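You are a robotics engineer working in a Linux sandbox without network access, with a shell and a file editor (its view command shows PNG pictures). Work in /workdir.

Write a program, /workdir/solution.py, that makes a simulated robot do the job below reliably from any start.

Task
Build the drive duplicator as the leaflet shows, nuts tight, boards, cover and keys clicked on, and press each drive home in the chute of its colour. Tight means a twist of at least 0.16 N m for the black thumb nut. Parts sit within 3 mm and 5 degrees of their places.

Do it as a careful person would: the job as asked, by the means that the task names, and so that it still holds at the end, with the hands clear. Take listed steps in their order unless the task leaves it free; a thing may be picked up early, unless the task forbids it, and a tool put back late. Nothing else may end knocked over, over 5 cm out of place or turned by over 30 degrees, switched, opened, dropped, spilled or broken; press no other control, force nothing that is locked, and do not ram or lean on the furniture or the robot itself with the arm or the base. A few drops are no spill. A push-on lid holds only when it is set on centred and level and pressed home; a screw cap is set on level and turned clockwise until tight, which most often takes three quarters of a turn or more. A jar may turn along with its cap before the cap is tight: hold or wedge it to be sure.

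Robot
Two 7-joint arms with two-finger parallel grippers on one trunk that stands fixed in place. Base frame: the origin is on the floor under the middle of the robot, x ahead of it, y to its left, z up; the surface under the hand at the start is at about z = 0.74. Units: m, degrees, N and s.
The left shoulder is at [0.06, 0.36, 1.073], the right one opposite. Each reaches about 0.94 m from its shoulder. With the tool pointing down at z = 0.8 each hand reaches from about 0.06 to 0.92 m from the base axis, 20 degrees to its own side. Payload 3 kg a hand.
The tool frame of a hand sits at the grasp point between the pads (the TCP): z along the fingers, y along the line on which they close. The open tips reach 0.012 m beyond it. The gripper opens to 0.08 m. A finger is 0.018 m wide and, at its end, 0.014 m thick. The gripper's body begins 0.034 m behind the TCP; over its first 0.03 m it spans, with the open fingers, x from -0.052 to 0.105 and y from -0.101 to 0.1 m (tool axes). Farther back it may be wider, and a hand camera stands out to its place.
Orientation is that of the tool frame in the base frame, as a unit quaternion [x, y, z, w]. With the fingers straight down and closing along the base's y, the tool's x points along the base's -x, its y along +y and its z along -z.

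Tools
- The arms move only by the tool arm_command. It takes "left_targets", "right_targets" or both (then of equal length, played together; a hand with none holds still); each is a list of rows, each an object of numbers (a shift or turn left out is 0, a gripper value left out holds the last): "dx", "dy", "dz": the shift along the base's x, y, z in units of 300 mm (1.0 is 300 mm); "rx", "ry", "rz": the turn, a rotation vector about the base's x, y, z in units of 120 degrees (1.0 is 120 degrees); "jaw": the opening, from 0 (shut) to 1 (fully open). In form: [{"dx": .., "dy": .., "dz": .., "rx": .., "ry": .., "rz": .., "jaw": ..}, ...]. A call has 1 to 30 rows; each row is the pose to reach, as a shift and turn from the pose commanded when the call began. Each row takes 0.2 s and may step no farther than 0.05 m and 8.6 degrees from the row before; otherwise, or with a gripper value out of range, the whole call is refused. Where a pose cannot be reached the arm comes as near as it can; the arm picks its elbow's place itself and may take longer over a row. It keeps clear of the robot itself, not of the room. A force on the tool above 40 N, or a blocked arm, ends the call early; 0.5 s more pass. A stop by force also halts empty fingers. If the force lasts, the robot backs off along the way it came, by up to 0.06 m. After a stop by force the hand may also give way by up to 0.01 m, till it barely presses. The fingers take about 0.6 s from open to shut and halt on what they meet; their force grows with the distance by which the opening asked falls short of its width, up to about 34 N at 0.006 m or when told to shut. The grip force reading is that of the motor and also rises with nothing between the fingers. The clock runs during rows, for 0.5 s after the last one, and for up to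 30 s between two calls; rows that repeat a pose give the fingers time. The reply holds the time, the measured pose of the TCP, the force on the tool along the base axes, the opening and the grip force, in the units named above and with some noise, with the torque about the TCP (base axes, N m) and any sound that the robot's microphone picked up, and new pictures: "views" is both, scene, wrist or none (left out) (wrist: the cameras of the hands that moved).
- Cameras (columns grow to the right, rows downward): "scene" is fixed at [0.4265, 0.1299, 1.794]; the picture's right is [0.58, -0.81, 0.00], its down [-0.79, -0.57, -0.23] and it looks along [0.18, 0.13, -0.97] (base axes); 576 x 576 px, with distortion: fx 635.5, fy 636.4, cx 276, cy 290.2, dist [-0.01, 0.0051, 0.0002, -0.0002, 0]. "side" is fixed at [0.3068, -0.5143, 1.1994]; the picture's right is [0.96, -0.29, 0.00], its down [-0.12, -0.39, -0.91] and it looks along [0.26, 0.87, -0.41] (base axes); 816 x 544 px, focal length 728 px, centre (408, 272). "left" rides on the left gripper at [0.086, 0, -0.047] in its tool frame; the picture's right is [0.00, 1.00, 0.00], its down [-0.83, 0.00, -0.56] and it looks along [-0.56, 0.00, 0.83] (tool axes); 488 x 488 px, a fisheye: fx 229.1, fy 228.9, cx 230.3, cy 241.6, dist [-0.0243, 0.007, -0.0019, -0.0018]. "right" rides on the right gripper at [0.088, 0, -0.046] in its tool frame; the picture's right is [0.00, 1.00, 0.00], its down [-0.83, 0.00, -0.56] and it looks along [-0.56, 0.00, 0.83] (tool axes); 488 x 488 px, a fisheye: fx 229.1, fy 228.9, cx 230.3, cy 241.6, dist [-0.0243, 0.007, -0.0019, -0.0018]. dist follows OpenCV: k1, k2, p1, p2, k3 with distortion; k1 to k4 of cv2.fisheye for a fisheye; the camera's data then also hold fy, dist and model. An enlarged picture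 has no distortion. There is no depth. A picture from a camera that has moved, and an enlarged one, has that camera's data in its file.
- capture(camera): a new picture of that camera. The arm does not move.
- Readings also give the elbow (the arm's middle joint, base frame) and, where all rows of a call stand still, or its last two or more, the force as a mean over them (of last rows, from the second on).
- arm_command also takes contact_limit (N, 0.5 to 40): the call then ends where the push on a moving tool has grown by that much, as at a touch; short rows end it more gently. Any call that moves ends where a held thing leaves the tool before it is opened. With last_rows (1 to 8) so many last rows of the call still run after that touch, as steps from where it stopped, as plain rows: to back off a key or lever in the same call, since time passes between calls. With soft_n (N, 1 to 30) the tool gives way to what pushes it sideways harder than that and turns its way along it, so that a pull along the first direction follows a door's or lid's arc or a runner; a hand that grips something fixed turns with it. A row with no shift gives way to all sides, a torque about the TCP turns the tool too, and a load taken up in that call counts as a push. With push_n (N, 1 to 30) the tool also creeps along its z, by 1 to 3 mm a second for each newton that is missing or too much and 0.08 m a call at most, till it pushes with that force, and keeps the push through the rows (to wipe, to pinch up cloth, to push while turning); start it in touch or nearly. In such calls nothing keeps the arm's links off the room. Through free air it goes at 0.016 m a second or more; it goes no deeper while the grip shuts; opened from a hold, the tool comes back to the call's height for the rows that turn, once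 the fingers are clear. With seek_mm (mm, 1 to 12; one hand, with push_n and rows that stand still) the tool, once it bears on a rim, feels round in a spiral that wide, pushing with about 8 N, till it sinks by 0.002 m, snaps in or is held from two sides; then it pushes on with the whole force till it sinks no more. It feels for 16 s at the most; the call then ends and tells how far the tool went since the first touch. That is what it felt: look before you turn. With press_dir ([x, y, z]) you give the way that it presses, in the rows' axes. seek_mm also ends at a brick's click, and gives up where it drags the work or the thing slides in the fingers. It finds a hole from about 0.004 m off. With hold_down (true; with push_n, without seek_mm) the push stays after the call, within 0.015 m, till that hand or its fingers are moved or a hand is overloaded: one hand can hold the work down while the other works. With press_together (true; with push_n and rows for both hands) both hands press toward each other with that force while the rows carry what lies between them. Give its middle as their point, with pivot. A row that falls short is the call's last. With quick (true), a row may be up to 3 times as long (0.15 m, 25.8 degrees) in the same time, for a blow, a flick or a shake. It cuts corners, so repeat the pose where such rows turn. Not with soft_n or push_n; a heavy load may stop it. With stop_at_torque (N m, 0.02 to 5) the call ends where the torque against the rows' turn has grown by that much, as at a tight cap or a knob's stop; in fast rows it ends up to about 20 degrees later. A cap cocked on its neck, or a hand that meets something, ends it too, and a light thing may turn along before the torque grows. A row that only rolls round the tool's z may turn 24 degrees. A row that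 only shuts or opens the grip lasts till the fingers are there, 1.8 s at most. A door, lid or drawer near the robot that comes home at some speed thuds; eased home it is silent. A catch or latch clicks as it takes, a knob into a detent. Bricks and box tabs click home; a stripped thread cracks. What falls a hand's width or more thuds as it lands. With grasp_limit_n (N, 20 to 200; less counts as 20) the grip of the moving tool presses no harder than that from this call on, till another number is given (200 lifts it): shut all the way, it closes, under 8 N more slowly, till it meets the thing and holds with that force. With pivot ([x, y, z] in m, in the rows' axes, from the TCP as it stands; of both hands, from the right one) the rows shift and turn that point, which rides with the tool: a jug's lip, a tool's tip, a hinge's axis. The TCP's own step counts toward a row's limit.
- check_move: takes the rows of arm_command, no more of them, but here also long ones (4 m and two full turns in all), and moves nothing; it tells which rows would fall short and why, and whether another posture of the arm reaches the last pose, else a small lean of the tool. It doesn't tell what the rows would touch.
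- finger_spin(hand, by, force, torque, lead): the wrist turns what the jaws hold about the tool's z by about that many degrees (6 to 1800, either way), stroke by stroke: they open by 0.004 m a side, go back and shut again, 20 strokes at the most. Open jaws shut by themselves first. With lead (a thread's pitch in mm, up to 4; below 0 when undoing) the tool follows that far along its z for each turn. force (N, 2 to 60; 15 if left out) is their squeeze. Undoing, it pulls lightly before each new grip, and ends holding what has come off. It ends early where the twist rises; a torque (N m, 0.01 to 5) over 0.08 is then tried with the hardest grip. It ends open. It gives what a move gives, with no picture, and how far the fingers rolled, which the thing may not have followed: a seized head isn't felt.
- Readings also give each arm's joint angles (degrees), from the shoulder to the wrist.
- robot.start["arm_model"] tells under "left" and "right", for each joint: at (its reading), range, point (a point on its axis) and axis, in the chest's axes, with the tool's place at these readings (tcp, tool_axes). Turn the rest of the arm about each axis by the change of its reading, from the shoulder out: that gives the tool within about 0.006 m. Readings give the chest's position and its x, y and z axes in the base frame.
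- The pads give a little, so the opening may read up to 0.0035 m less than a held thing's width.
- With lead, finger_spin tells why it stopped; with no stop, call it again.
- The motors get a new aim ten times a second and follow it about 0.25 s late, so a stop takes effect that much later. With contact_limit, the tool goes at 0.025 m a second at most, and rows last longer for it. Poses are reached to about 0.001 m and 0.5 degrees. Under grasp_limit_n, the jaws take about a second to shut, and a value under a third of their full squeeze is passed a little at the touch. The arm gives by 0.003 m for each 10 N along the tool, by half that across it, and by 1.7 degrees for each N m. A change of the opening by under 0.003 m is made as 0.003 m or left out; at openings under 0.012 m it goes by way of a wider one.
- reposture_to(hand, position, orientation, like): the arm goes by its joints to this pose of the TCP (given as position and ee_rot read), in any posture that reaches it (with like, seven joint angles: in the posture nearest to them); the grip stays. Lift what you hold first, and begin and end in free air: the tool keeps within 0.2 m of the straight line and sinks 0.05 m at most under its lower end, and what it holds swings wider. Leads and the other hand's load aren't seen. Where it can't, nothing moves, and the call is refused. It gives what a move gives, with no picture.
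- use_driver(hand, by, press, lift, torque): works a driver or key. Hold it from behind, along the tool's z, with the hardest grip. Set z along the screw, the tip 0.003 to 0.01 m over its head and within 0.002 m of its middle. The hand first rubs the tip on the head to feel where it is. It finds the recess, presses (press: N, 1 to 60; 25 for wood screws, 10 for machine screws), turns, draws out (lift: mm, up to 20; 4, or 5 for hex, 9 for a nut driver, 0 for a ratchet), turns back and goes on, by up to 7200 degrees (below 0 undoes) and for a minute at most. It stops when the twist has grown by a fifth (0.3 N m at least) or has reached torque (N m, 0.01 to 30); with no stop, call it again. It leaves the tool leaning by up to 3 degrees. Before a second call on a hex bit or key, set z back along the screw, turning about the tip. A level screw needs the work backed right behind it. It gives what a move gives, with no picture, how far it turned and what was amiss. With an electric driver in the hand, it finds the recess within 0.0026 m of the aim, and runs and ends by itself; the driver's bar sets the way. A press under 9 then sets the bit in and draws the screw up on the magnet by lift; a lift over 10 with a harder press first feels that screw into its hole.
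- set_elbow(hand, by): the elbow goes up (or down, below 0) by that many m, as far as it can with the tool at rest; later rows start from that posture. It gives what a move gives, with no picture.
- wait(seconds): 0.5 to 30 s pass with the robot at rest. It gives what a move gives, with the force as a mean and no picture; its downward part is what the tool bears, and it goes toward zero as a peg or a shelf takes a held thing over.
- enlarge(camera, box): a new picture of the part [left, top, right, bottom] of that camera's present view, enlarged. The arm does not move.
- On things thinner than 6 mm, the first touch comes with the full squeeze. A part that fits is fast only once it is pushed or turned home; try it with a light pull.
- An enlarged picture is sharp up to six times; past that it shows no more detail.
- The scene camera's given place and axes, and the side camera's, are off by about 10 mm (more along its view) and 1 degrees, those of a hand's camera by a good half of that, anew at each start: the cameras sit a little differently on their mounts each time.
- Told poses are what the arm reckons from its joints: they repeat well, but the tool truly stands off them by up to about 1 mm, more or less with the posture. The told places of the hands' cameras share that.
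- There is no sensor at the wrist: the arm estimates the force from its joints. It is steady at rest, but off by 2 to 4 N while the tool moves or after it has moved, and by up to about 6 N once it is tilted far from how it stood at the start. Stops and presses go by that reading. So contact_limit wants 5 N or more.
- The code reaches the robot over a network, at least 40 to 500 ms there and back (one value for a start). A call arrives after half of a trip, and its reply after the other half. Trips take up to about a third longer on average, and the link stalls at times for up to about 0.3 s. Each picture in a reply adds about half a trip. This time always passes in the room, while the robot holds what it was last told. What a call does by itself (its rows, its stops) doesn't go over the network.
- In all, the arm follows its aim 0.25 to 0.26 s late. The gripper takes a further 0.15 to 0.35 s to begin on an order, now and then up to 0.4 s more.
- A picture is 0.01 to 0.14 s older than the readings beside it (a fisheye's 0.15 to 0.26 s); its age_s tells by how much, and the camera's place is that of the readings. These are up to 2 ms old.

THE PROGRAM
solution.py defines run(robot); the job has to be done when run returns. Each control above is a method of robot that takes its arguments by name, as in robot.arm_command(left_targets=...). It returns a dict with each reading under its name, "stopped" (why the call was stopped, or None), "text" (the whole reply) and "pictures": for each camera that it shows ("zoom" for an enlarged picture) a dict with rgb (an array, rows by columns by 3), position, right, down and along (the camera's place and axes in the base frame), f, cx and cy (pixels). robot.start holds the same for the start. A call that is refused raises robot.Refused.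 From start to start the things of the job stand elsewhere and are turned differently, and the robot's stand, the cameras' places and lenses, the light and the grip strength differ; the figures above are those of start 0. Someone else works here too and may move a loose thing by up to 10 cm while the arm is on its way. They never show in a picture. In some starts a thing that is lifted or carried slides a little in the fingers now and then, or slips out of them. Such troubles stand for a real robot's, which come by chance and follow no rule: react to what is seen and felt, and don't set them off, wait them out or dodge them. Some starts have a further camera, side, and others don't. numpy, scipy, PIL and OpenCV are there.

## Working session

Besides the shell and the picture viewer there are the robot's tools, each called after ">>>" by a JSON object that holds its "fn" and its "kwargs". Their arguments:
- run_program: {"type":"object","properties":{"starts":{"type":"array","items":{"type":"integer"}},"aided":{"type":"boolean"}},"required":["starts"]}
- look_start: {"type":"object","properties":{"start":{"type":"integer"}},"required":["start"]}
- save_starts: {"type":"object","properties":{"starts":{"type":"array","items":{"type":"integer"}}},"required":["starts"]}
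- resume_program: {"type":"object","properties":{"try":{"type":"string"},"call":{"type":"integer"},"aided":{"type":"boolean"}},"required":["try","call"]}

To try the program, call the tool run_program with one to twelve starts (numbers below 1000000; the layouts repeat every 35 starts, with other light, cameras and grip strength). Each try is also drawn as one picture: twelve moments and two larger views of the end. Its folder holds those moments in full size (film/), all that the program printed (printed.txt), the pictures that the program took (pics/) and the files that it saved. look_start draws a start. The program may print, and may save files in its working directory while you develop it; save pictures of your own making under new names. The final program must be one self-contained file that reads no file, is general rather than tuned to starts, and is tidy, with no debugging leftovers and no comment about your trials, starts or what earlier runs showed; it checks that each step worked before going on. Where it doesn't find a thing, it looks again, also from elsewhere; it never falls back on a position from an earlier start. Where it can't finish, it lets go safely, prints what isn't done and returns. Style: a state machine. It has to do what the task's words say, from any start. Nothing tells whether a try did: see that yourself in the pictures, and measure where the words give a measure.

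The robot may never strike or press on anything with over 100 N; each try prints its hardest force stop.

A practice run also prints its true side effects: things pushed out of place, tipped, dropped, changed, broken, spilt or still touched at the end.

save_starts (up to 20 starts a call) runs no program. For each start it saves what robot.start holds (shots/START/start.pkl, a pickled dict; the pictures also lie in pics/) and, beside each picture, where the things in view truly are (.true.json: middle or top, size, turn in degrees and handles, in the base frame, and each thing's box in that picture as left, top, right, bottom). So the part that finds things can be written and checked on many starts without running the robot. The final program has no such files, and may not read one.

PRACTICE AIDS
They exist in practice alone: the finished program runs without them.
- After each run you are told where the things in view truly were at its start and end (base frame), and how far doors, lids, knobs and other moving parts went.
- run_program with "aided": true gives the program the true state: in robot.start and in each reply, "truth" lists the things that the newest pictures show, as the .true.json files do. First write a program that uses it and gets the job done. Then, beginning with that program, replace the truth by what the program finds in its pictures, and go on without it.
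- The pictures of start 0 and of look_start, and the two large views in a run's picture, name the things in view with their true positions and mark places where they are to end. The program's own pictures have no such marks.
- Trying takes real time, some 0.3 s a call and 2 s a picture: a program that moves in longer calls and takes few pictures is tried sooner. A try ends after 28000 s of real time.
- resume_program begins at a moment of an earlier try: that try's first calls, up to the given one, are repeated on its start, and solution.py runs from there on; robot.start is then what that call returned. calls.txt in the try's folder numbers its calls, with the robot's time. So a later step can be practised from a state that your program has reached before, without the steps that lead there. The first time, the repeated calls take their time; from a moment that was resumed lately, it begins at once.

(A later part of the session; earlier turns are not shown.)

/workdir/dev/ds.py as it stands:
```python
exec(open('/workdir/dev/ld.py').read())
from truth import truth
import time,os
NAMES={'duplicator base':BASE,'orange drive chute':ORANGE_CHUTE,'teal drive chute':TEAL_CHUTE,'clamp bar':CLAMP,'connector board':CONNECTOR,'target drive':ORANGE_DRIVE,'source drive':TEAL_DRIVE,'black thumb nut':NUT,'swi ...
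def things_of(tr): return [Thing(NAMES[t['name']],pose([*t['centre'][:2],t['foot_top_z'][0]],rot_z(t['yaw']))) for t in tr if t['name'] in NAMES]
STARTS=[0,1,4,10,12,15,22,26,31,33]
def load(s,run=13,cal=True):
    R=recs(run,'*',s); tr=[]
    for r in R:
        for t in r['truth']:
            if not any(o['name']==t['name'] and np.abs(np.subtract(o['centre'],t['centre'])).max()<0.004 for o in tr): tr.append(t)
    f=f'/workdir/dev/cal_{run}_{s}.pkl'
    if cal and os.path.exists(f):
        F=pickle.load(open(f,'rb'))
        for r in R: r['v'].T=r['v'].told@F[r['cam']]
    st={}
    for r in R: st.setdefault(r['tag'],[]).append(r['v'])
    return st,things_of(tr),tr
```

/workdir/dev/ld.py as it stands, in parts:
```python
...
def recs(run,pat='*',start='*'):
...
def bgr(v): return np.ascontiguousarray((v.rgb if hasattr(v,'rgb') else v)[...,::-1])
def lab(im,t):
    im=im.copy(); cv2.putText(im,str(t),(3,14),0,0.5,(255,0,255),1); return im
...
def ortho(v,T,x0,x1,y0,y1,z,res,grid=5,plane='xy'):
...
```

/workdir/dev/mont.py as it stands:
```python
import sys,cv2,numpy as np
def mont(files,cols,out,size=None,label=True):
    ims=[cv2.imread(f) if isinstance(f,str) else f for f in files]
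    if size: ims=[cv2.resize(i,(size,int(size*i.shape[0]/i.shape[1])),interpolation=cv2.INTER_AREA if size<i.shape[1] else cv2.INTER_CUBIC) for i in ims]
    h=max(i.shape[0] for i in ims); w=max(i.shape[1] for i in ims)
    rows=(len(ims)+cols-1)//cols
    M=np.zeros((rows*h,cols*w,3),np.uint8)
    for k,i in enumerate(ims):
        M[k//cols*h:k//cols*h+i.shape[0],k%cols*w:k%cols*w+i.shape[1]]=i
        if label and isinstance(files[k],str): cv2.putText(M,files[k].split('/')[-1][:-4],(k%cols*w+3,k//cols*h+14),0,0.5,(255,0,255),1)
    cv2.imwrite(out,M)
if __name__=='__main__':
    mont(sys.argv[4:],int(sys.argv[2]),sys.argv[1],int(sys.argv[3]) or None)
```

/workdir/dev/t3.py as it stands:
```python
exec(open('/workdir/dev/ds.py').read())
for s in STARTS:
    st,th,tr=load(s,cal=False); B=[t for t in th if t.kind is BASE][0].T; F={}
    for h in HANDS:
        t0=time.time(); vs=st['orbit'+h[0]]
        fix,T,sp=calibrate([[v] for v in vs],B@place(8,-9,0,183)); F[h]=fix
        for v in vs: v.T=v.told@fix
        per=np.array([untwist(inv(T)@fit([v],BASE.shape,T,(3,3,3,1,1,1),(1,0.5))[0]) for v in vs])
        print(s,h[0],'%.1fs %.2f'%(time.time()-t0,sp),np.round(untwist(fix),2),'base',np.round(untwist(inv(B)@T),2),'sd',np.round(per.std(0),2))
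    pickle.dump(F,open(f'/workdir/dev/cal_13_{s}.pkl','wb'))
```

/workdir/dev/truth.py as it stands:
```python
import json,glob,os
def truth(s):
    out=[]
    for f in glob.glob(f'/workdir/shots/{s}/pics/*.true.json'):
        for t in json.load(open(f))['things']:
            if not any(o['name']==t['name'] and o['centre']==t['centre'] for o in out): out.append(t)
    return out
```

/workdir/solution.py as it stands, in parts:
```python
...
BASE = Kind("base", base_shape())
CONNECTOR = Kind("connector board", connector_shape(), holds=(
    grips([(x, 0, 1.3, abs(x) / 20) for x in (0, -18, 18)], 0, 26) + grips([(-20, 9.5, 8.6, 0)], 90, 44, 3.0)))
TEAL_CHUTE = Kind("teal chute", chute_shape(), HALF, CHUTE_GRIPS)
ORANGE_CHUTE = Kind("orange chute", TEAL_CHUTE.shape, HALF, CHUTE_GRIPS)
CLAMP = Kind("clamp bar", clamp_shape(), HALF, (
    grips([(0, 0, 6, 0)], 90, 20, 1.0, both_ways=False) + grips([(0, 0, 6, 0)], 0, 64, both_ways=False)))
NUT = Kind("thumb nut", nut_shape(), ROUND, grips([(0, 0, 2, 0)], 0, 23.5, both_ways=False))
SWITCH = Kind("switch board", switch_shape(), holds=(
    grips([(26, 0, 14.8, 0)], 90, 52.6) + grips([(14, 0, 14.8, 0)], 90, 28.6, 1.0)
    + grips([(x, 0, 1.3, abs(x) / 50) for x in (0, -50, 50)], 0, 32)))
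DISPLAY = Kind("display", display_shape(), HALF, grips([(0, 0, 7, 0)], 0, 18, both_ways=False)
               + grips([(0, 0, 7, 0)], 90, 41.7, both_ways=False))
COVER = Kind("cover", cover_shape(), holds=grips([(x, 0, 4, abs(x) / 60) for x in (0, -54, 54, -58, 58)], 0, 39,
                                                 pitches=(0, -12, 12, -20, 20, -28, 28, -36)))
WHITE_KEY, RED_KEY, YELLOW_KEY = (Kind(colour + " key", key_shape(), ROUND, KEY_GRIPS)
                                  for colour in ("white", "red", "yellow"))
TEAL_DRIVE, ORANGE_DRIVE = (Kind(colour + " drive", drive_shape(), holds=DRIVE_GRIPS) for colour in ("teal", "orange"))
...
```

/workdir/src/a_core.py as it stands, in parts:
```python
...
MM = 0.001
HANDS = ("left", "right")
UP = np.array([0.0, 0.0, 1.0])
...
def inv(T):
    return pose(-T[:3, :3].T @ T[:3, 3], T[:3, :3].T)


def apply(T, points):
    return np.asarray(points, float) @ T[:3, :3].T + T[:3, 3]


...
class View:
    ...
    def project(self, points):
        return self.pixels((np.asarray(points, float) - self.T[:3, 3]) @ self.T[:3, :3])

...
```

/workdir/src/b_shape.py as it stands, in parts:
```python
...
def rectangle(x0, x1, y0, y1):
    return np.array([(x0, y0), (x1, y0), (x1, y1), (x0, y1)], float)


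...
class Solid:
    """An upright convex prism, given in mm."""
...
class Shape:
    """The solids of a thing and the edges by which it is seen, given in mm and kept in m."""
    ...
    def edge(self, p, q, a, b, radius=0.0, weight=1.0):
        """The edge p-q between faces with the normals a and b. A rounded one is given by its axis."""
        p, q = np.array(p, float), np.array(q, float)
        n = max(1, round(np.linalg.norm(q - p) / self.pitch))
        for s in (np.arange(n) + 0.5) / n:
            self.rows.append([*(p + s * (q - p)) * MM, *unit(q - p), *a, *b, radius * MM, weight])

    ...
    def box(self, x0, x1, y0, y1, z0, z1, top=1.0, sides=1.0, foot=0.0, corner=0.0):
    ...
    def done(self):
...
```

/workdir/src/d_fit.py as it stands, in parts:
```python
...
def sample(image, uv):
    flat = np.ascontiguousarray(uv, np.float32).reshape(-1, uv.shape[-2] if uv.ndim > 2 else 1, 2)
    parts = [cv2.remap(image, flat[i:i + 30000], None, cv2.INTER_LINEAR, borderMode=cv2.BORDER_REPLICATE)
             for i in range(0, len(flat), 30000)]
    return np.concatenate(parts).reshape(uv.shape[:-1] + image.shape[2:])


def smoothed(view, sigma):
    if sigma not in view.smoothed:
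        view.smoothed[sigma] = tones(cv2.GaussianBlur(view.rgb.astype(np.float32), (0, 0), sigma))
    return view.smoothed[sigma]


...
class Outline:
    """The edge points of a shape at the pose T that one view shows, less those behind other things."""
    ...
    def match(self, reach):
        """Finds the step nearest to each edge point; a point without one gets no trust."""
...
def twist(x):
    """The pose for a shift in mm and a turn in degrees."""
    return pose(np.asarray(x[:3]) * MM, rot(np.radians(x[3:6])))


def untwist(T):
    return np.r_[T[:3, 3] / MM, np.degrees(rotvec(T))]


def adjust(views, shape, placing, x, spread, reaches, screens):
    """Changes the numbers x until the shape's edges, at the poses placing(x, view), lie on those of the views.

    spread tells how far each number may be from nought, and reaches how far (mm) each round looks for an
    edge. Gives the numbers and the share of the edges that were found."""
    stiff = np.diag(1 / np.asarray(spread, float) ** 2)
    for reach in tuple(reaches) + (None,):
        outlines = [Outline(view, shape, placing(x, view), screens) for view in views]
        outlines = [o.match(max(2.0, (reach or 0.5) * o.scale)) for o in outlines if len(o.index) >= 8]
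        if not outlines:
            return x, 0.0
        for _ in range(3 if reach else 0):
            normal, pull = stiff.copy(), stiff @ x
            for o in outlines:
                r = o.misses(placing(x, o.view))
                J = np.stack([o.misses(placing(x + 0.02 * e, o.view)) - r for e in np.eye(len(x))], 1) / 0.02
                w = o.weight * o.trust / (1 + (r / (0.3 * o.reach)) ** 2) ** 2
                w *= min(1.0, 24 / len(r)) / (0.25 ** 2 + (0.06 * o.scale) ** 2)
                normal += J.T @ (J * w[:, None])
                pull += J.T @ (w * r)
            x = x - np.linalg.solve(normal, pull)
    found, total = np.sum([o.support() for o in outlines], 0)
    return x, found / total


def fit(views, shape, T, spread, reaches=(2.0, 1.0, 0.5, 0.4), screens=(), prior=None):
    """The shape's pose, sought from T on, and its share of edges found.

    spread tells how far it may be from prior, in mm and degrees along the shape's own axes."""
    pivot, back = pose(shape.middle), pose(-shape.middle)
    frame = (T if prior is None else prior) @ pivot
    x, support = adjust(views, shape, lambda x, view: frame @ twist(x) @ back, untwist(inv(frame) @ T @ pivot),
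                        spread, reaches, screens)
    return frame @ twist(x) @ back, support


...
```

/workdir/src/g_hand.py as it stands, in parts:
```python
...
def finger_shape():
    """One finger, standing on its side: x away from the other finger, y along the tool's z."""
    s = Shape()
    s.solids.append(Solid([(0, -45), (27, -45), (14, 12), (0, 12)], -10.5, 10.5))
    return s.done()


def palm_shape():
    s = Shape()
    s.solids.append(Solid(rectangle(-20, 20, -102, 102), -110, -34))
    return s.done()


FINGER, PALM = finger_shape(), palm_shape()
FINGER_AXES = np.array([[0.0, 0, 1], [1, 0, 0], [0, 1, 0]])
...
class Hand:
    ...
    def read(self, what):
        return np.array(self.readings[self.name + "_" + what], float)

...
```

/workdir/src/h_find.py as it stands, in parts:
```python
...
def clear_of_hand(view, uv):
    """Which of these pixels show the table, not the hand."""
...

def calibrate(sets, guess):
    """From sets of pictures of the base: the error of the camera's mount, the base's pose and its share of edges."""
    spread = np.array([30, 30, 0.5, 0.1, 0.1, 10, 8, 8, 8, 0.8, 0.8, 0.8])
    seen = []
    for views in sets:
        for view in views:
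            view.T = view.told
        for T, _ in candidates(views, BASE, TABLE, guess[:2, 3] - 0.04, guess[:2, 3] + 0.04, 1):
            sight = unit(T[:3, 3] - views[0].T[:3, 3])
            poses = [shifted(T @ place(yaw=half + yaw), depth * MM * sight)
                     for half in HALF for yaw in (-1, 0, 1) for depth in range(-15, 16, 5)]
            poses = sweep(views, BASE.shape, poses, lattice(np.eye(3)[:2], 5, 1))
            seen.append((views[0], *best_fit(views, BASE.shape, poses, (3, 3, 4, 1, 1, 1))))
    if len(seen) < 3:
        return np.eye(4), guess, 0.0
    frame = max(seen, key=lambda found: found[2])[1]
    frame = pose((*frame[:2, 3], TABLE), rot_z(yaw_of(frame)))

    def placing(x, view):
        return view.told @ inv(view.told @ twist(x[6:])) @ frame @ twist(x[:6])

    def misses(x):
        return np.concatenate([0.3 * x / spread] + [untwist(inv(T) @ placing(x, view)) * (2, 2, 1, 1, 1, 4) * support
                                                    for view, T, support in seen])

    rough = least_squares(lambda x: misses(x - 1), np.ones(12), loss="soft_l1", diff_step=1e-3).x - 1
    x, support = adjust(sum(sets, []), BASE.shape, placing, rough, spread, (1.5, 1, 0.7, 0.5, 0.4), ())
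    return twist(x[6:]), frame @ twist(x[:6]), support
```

```bash
cd /workdir && python3 - <<'EOF'
exec(open('/workdir/dev/ld.py').read())
R=recs(7)
print([(r['n'],r['tag'],r['cam']) for r in R if r['cam'] in HANDS or 1][:80])
EOF
```

```text
[(0, 'connectorboard_tab', 'left'), (1, 'connectorboard_held', 'left'), (2, 'connectorboard', 'side'), (3, 'connectorboard', 'side'), (4, 'connectorboard', 'side'), (5, 'connectorboard', 'side'), (6, 'clampbar_tab', 'left'), (7, 'clampbar_held', 'left'), (8, 'clampbar', 'side'), (9, 'clampbar', 'side'), (10, 'clampbar', 'side'), (11, 'clampbar', 'side'), (12, 'redcap_tab', 'left'), (13, 'redcap_held', 'left'), (14, 'redcap', 'side'), (15, 'redcap', 'side'), (16, 'redcap', 'side'), (17, 'redcap', 'side'), (18, 'blacknut_tab', 'left'), (19, 'blacknut_held', 'left'), (20, 'blacknut', 'side'), (21, 'blacknut', 'side'), (22, 'blacknut', 'side'), (23, 'blacknut', 'side'), (24, 'switchcover_tab', 'left'), (25, 'switchcover_held', 'left'), (26, 'switchcover', 'side'), (27, 'switchcoverz', 'side'), (28, 'switchcoverz', 'side'), (29, 'switchcover', 'side'), (30, 'switchcoverz', 'side'), (31, 'switchcoverz', 'side'), (32, 'switchcover', 'side'), (33, 'switchcoverz', 'side'), (34, 'switchcoverz', 'side'), (35, 'switchcover', 'side'), (36, 'switchcoverz', 'side'), (37, 'switchcoverz', 'side'), (38, 'switchboard_tab', 'left'), (39, 'switchboard_held', 'left'), (40, 'switchboard', 'side'), (41, 'switchboardz', 'side'), (42, 'switchboardz', 'side'), (43, 'switchboard', 'side'), (44, 'switchboardz', 'side'), (45, 'switchboardz', 'side'), (46, 'switchboard', 'side'), (47, 'switchboardz', 'side'), (48, 'switchboardz', 'side'), (49, 'switchboard', 'side'), (50, 'switchboardz', 'side'), (51, 'switchboardz', 'side'), (52, 'displaymodule_tab', 'left'),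 (53, 'displaymodule_held', 'left'), (54, 'displaymodule', 'side'), (55, 'displaymodule', 'side'), (56, 'displaymodule', 'side'), (57, 'displaymodule', 'side'), (58, 'orangechute_tab', 'left'), (59, 'orangechute_held', 'left'), (60, 'orangechute', 'side'), (61, 'orangechutez', 'side'), (62, 'orangechutez', 'side'), (63, 'orangechute', 'side'), (64, 'orangechutez', 'side'), (65, 'orangechutez', 'side'), (66, 'orangechute', 'side'), (67, 'orangechutez', 'side'), (68, 'orangechutez', 'side'), (69, 'orangechute', 'side'), (70, 'orangechutez', 'side'), (71, 'orangechutez', 'side')]
```

```bash
cd /workdir && python3 - <<'EOF'
exec(open('/workdir/dev/ld.py').read())
R=recs(7)
cv2.imwrite('v/a.png',np.vstack([np.hstack([bgr(R[i]['v']) for i in row]) for row in ((1,13,19),(7,39,53))]))
EOF
```

```text
(no output)
```

View /workdir/v/a.png

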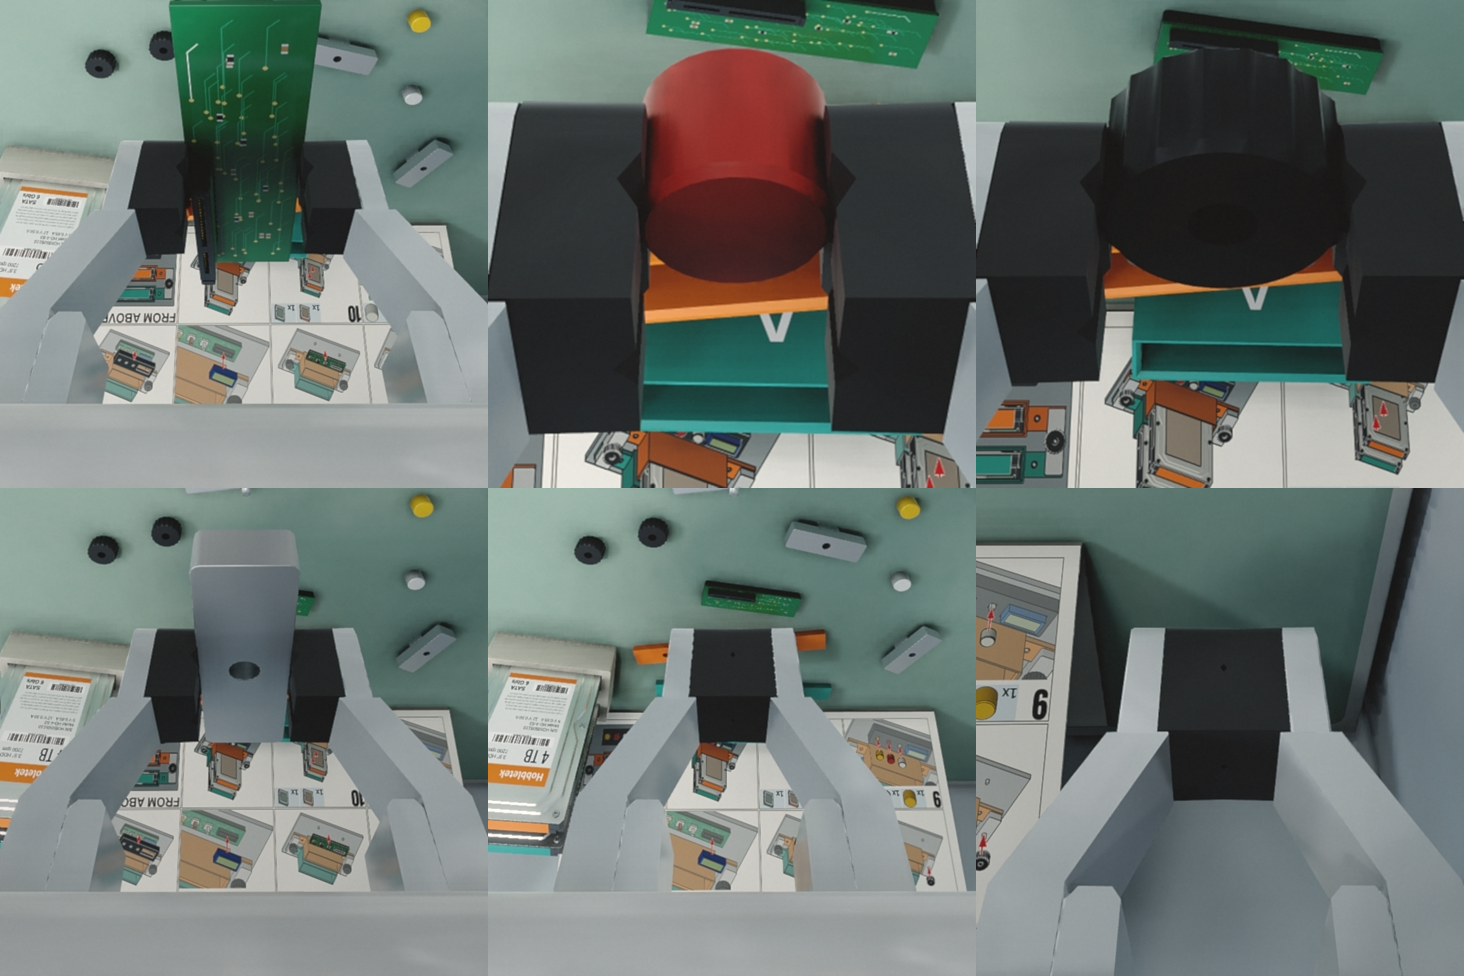

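```bash
cd /workdir && cat > dev/t7.py <<'EOF'
exec(open('/workdir/dev/ds.py').read())
def padshape(a,y0,y1,z0,z1):
    s=Shape(0.7)
    for sg in (-1,1):
        s.box(-a,a,*sorted((sg*y0,sg*y1)),z0,z1,top=1,foot=1)
    return s.done()
views=[];acc=0;acc2=0
for s in STARTS:
    st,th,tr=load(s)
    for k in ('overl0','overl1','overr0','overr1'):
        for v in (st[k][0],st[k][5]):
            views.append(v)
            acc=acc+np.hstack([ortho(v,v.tool,y-12,y+12,-20,20,8.8,0.06,0,'yz') for y in (-46,46)]).astype(np.float32)
im=(acc/len(views)).astype(np.uint8)
n=im.shape[1]//2
for k,y0 in enumerate((-46,46)):
    for y in range(y0-10,y0+11,2):
        for z in range(-18,19,2):
            cv2.drawMarker(im,(k*n+round((y-y0+12)/0.06),round((20-z)/0.06)),(0,255,0) if y%10==0 or z%10==0 else (255,0,255),cv2.MARKER_CROSS,4)
v=views[0]; u=v.project(apply(v.tool,[0,0.046,0])).astype(int)
cv2.imwrite('v/a.png',np.hstack([im,cv2.resize(bgr(v)[u[1]-50:u[1]+50,u[0]-50:u[0]+50],(im.shape[0],)*2,interpolation=cv2.INTER_CUBIC)]))
EOF
python3 dev/t7.py
```

```text
(no output)
```

View /workdir/v/a.png

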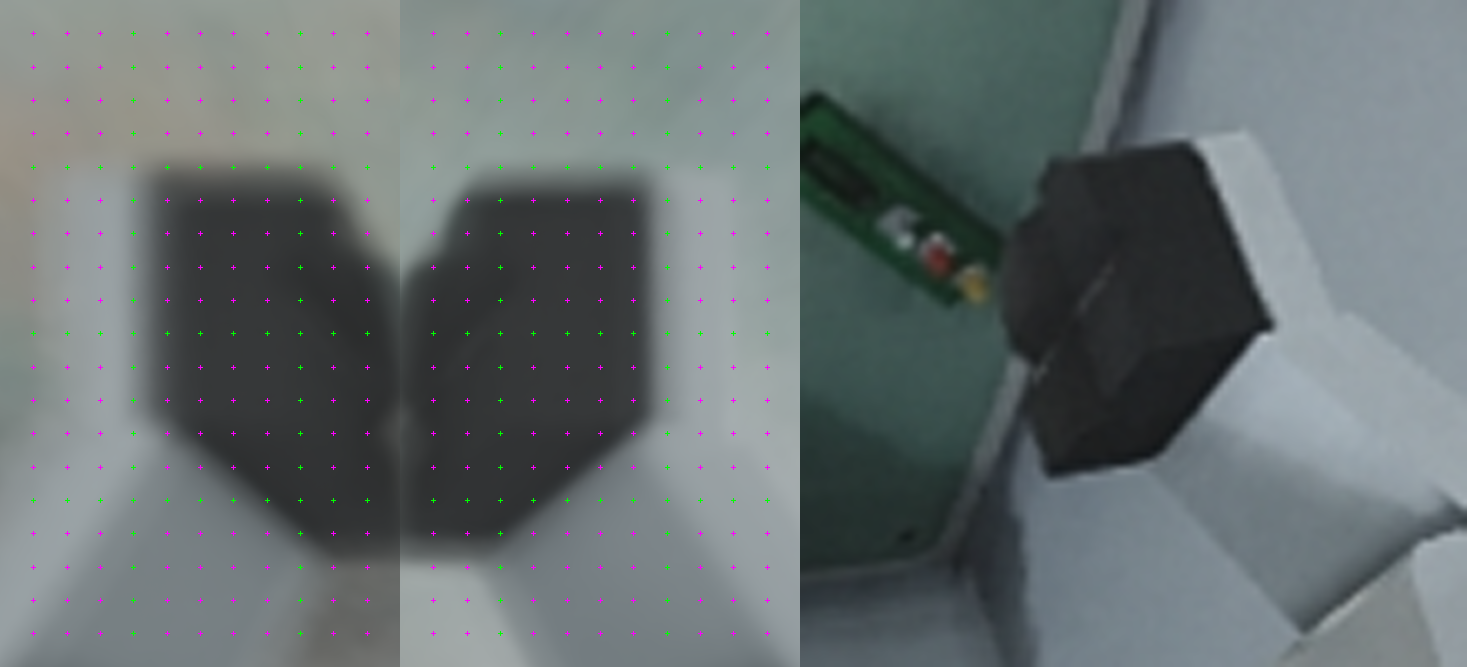

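```bash
cd /workdir && cat > dev/t7.py <<'EOF'
exec(open('/workdir/dev/ds.py').read())
def padshape(y1,y2,z0,z2,z1):
    s=Shape(0.7); s.solids.append(Solid(rectangle(-1,1,-1,1),-100,-99)); N=(1,0,0)
    for sg in (-1,1):
        s.edge((8.8,sg*y1,-3.5),(8.8,sg*y1,8),N,N)
        s.edge((7.5,sg*y2,z0),(-7,sg*y2,z0),-UP,-UP)
        s.edge((-8.8,sg*41,z2),(-8.8,sg*47.5,z2),-UP,-UP)
        s.edge((8.8,sg*41,z1),(8.8,sg*48,z1),N,N)
    return s.done()
sets=[]
for s in STARTS:
    st,th,tr=load(s)
    for h in 'lr':
        vs=[st['over'+h+k][i] for k in '01' for i in (0,5)]
        for v in vs: v.screens=[]
        sets.append((s,h,vs))
d=np.array([49.1,49.1,-5,-5,9.7])
def run(d,show=False):
    sh=padshape(*d); X=[];res=np.zeros((4,2))
    for s,h,vs in sets:
        x,sp=adjust(vs,sh,lambda x,v:v.tool@twist(np.r_[x,0,0,0]),np.zeros(3),(3,3,3),(2,1,0.7),()); X.append(x)
        if show: print(s,h,np.round(x,2),'%.2f'%sp)
    return np.array(X)
def resid(d):
    sh=padshape(*d); lab=np.tile(np.repeat(range(4),[16,21,9,10]),2); assert len(lab)==len(sh.point); out=[[],[],[],[]]
    for s,h,vs in sets:
        for v in vs:
            o=Outline(v,sh,v.tool).match(3)
            for k,j in enumerate((0,1,3,4)):
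                e=np.zeros(5);e[j]=0.1; m=lab[o.index]==k
                p=padshape(*(d+e)).point[o.index[m]]
                J=np.sum((v.project(apply(v.tool,p))-o.uv[m])*o.normal[m],1)/0.1
                out[k].append(np.median(o.offset[m]/J))
    return np.array([np.mean(a) for a in out])
for i in range(2):
    r=resid(d); d[[0,1,3,4]]+=r; print(d)
X=run(d,True); print(X.mean(0),X.std(0))
EOF
python3 dev/t7.py
```

```text
[49.015 48.917 -5.    -5.194  9.432]
[48.982 48.783 -5.    -5.237  9.276]
0 l [ 1.06  0.81 -0.11] 0.94
0 r [ 0.69 -0.41  0.01] 0.96
1 l [ 1.22 -0.56 -0.21] 0.87
1 r [-0.14  0.13  0.56] 0.89
4 l [-0.22  0.53  0.28] 0.81
4 r [ 0.7  -0.4   0.37] 0.91
10 l [-0.35 -0.68 -0.49] 0.78
10 r [-0.98  0.14  0.32] 0.91
12 l [ 0.48 -0.56 -0.67] 0.85
12 r [-1.51  0.81  0.2 ] 0.92
15 l [ 0.65 -1.52 -0.59] 0.59
15 r [-1.02  2.23 -0.34] 0.92
22 l [-0.75 -0.21  0.38] 0.90
22 r [0.05 0.96 0.84] 0.88
26 l [ 1.18 -0.27 -0.4 ] 0.86
26 r [-1.12  0.17 -0.18] 0.90
31 l [-0.06 -0.09 -0.5 ] 0.68
31 r [0.67 0.16 0.69] 0.95
33 l [-0.13 -0.31 -0.43] 0.90
33 r [ 0.18  1.74 -0.22] 0.92
[ 0.03   0.134 -0.024] [0.787 0.842 0.44 ]
```

```bash
cd /workdir && python3 - <<'EOF'
p='src/d_fit.py'; s=open(p).read()
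a=s.index("def adjust"); b=s.index("        if not outlines:\n            return x")
s=s[:a]+'''def adjust(sights, x, spread, reaches, screens=()):
    """Changes the numbers x until in each sight (view, shape, placing) the shape lies on the view's edges.

    placing(x, view) gives the shape's pose, spread how far each number may be from nought, and reaches how
    far (mm) each round looks for an edge. Gives the numbers and the share of the edges that were found."""
    stiff = np.diag(1 / np.asarray(spread, float) ** 2)
    for reach in tuple(reaches) + (None,):
        outlines = [(Outline(view, shape, placing(x, view), screens), placing) for view, shape, placing in sights]
        outlines = [(o.match(max(2.0, (reach or 0.5) * o.scale)), placing) for o, placing in outlines
                    if len(o.index) >= 8]
'''+s[b:]
s=s.replace("            for o in outlines:\n                r = o.misses(placing","            for o, placing in outlines:\n                r = o.misses(placing")
s=s.replace("[o.support() for o in outlines]","[o.support() for o, _ in outlines]")
s=s.replace('''    x, support = adjust(views, shape, lambda x, view: frame @ twist(x) @ back, untwist(inv(frame) @ T @ pivot),
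                        spread, reaches, screens)''','''    sights = [(view, shape, lambda x, _: frame @ twist(x) @ back) for view in views]
    x, support = adjust(sights, untwist(inv(frame) @ T @ pivot), spread, reaches, screens)''')
open(p,'w').write(s)
p='src/h_find.py'; s=open(p).read()
s=s.replace('''def calibrate(sets, guess):
    """From sets of pictures of the base: the error of the camera's mount, the base's pose and its share of edges."""''','''def calibrate(sets, wholes, guess):
    """Finds the error of the camera's mount from sets of pictures of the base and whole ones of the open fingers.

    Gives it together with the base's pose and the share of edges found."""''')
s=s.replace('''    def placing(x, view):
        return view.told @ inv(view.told @ twist(x[6:])) @ frame @ twist(x[:6])

    def misses(x):
        return np.concatenate([0.3 * x / spread] + [untwist(inv(T) @ placing(x, view)) * (2, 2, 1, 1, 1, 4) * support
''','''    def base(x, view):
        return view.told @ inv(view.told @ twist(x[6:])) @ frame @ twist(x[:6])

    def pads(x, view):
        return view.told @ inv(view.told @ twist(x[6:])) @ view.tool

    def misses(x):
        return np.concatenate([0.3 * x / spread] + [untwist(inv(T) @ base(x, view)) * (2, 2, 1, 1, 1, 4) * support
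''')
a=s.index("    x, support = adjust(sum(")
s=s[:a]+'''    sights = [(view, BASE.shape, base) for views in sets for view in views]
    x, _ = adjust(sights, rough, spread, (1.5, 1, 0.7))
    for view in map(copy.copy, wholes):
        view.T, view.screens = view.told, []
        sights.append((view, PADS, pads))
    x, support = adjust(sights, x, spread, (3, 2, 1.5, 1, 0.7, 0.5, 0.4))
    return twist(x[6:]), frame @ twist(x[:6]), support
'''
open(p,'w').write(s)
p='src/g_hand.py'; s=open(p).read()
s=s.replace('''FINGER, PALM = finger_shape(), palm_shape()''','''def pads_shape():
    """The edges of the black pads that the camera sees when the fingers are open."""
    s, front = Shape(0.7), (1, 0, 0)
    s.solids = PALM.solids
    for side in (-1, 1):
        s.edge((8.8, side * 49, -3.5), (8.8, side * 49, 8), front, front)
        s.edge((8.8, side * 41, 9.3), (8.8, side * 48, 9.3), front, front)
        s.edge((7.5, side * 48.8, -5), (-7, side * 48.8, -5), -UP, -UP)
        s.edge((-8.8, side * 41, -5.25), (-8.8, side * 47.5, -5.25), -UP, -UP)
    return s.done()


FINGER, PALM = finger_shape(), palm_shape()
PADS = pads_shape()''')
open(p,'w').write(s)
EOF
sed -i "s/calibrate(\[\[v\] for v in vs\],/calibrate([[v] for v in vs],[st['over'+h[0]+k][i] for k in '01' for i in (0,5)],/" dev/t3.py;  python3 dev/t3.py | cut -c1-150 | awk 'NR%2==0'
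cat > dev/t8.py <<'EOF'
exec(open('/workdir/dev/ds.py').read())
def patch(x0,x1,y0,y1,z): return np.array([(x,y,z) for x in np.linspace(x0,x1,7) for y in np.linspace(y0,y1,3)])*MM
P={'base':(BASE,patch(-70,70,-30,-15,10)),'conn':(CONNECTOR,patch(-38,38,-9,0,7.6)),'block':(CONNECTOR,patch(-38,-3,9,10,14.3)),'tchute':(TEAL_CHUTE,patch(-50,50,-15.6,15.6,51.3)[np.arange(21)%3!=1]),'ochute':(ORANGE_CHUTE,patch(-50,50,-15.6,15.6,51.3)[np.arange(21)%3!=1]),
'clamp':(CLAMP,patch(-6,6,-20,20,15)),'nut':(NUT,patch(-6,6,-6,6,11.5)),'switch':(SWITCH,patch(-55,55,-12,12,7.8)[np.arange(21)%3!=1]),'socket':(SWITCH,patch(-48,-20,-3,3,14)),'display':(DISPLAY,patch(-14,14,-4,4,17)),'cover':(COVER,patch(-55,55,-14,14,16)),
'white':(WHITE_KEY,patch(-3,3,-3,3,11)),'red':(RED_KEY,patch(-3,3,-3,3,11)),'yellow':(SWITCH,patch(49.5,50.5,-.5,.5,22)),'tdrive':(TEAL_DRIVE,patch(-33,33,-5,5,147)),'odrive':(ORANGE_DRIVE,patch(-33,33,-5,5,147))}
D={k:[] for k in P}
for s in STARTS:
    st,th,tr=load(s); B=[t for t in th if t.kind is BASE][0].T
    for h in 'lr':
        ref=np.median([np.median(sample(smoothed(v,0.7),v.project(apply(B,P['base'][1]))),0) for v in st['orbit'+h]],0)
        if h=='l': print(s,ref,end=' ')
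        for k,(kind,pts) in P.items():
            for t in th:
                if t.kind is kind:
                    for v in st['over'+h+'0']+st['over'+h+'1']:
                        uv=v.project(apply(t.T,pts))
                        if not v.model and clear_of_hand(v,uv).all(): D[k].append(np.median(sample(smoothed(v,0.7),uv),0)-ref)
print()
for k,d in D.items(): print(k,len(d),' '.join(str(np.round(np.percentile(np.array(d)[:,i],[3,25,50,75,97]),2)) for i in range(3)))
EOF
python3 dev/t8.py
```

```text
0 r 1.6s 0.84 [ 3.07 10.13  3.97 -0.11  0.03 -0.43] base [ 0.32  0.07 -0.03  0.02 -0.01  0.26] sd [0.07 0.05 0.04 0.04 0.03 0.02]
1 r 3.2s 0.80 [2.41 5.15 0.09 0.33 0.44 0.41] base [-0.57  0.53  0.21 -0.04 -0.05  0.07] sd [0.11 0.12 0.1  0.07 0.11 0.04]
4 r 3.0s 0.78 [ 2.04 -1.82  0.8   0.46  0.03 -0.4 ] base [-0.71 -0.16 -0.07 -0.04 -0.01  0.18] sd [0.18 0.15 0.2  0.15 0.23 0.03]
10 r 3.2s 0.76 [ 1.03 -5.66 -3.7  -0.21  0.6  -0.  ] base [-1.58  0.2   0.04  0.03  0.01  0.34] sd [0.12 0.13 0.13 0.14 0.22 0.06]
12 r 3.1s 0.78 [-1.93  0.19  2.1  -0.66  0.46 -0.03] base [ 1.31  1.21 -0.16 -0.07 -0.02 -0.1 ] sd [0.11 0.13 0.24 0.22 0.13 0.04]
15 r 3.1s 0.74 [-5.66 -7.4  -6.94  0.12  0.71  0.04] base [-0.23  0.79 -0.64 -0.04 -0.04  0.12] sd [0.16 0.09 0.2  0.28 0.24 0.07]
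22 r 3.0s 0.74 [ -0.83   1.25 -10.52   1.22   0.28   0.13] base [ 1.04 -2.23 -0.38  0.01  0.01  0.71] sd [0.28 0.21 0.28 0.16 0.23 0.07]
26 r 3.1s 0.75 [-2.12 -1.35 -0.38  0.09  0.12 -0.52] base [ 0.6   0.94  0.02 -0.03 -0.07  0.46] sd [0.1  0.15 0.22 0.15 0.2  0.04]
31 r 2.8s 0.78 [ 2.45 -0.28  1.39  0.38 -0.45  0.64] base [-0.48  0.31 -0.79 -0.02  0.02 -0.61] sd [0.2  0.22 0.28 0.24 0.16 0.03]
33 r 1.4s 0.82 [-3.38  1.66  3.52  0.17  0.62  0.46] base [-0.19 -1.06 -0.17  0.01 -0.05  0.4 ] sd [0.07 0.06 0.06 0.1  0.04 0.01]
0 [ 5.131 -0.027 -0.032] 1 [ 5.221 -0.032 -0.036] 4 [ 5.262 -0.01   0.003] 10 [ 5.125 -0.033 -0.025] 12 [ 5.272 -0.036 -0.05 ] 15 [ 5.153 -0.034 -0.03 ] 22 [ 5.228 -0.021 -0.02 ] 26 [ 5.196 -0.    -0.006] 31 [ 5.162 -0.019 -0.013] 33 [ 5.039 -0.065 -0.063] 
base 73 [-0.06 -0.01  0.02  0.05  0.12] [-0.   -0.    0.    0.    0.01] [-0. -0. -0.  0.  0.]
conn 141 [-0.79 -0.56 -0.41 -0.02  0.45] [-0.62 -0.5  -0.36 -0.12  0.03] [-0.04 -0.02  0.    0.02  0.04]
block 160 [-1.37 -0.94 -0.67 -0.37  0.05] [-0.21 -0.08 -0.03  0.    0.03] [-0.01  0.01  0.03  0.05  0.09]
tchute 42 [-0.78 -0.64 -0.59 -0.54 -0.46] [-0.54 -0.49 -0.46 -0.43 -0.4 ] [-0.19 -0.15 -0.14 -0.14 -0.12]
ochute 52 [-0.6  -0.49 -0.43 -0.38 -0.3 ] [0.24 0.28 0.31 0.32 0.36] [0.33 0.4  0.43 0.47 0.54]
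clamp 126 [-0.49 -0.24 -0.14  0.01  0.33] [-0.03 -0.02 -0.    0.    0.01] [-0.02 -0.01  0.    0.01  0.02]
nut 186 [-1.28 -1.09 -0.93 -0.78 -0.47] [-0.03 -0.01  0.    0.01  0.02] [-0.02 -0.01  0.01  0.01  0.03]
switch 53 [-1.06 -0.86 -0.75 -0.68 -0.14] [-0.54 -0.47 -0.41 -0.35 -0.11] [-0.03  0.    0.01  0.03  0.04]
socket 76 [-1.46 -1.37 -1.29 -1.19 -0.91] [-0.19 -0.11 -0.06 -0.03 -0.  ] [0.01 0.02 0.03 0.03 0.05]
display 82 [-0.45 -0.19 -0.14 -0.07  0.14] [-0.08 -0.05 -0.05 -0.04 -0.02] [0.04 0.07 0.09 0.11 0.12]
cover 59 [-1.25 -1.14 -1.04 -0.94 -0.58] [-0.05 -0.03 -0.02 -0.02  0.  ] [-0.05 -0.03 -0.03 -0.02  0.  ]
white 97 [0.03 0.15 0.2  0.24 0.38] [0.01 0.01 0.02 0.02 0.03] [0.02 0.02 0.03 0.03 0.04]
red 94 [-0.86 -0.74 -0.67 -0.55 -0.24] [0.34 0.5  0.58 0.64 0.69] [0.18 0.27 0.31 0.33 0.36]
yellow 86 [-0.56 -0.2  -0.14 -0.06  0.06] [-0.07  0.05  0.07  0.09  0.11] [0.1  0.2  0.36 0.46 0.56]
tdrive 33 [-0.77 -0.57 -0.47 -0.35 -0.27] [-0.61 -0.58 -0.55 -0.5  -0.33] [-0.21 -0.21 -0.19 -0.16 -0.11]
odrive 31 [-0.54 -0.41 -0.35 -0.25 -0.11] [0.26 0.3  0.31 0.33 0.35] [0.39 0.49 0.51 0.57 0.6 ]
```

```bash
cd /workdir && cat > dev/t9.py <<'EOF'
exec(open('/workdir/dev/ds.py').read())
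ims=[]
for s in (0,15,10,33):
    st,th,tr=load(s); D=[t for t in th if t.kind is ORANGE_DRIVE][0].T
    for k in ('overr0','overr1'):
        c=apply(D,[0,0.026,0.08]); v=min(st[k][1:5]+st[k][6:],key=lambda v:np.abs(v.project(c)-244).max())
        u=np.clip(v.project(c).astype(int),150,338); ims.append(cv2.resize(bgr(v)[u[1]-150:u[1]+150,u[0]-150:u[0]+150],(370,370)))
cv2.imwrite('v/a.png',np.vstack([np.hstack(ims[0::2]),np.hstack(ims[1::2])]))
EOF
python3 dev/t9.py
```

```text
(no output)
```

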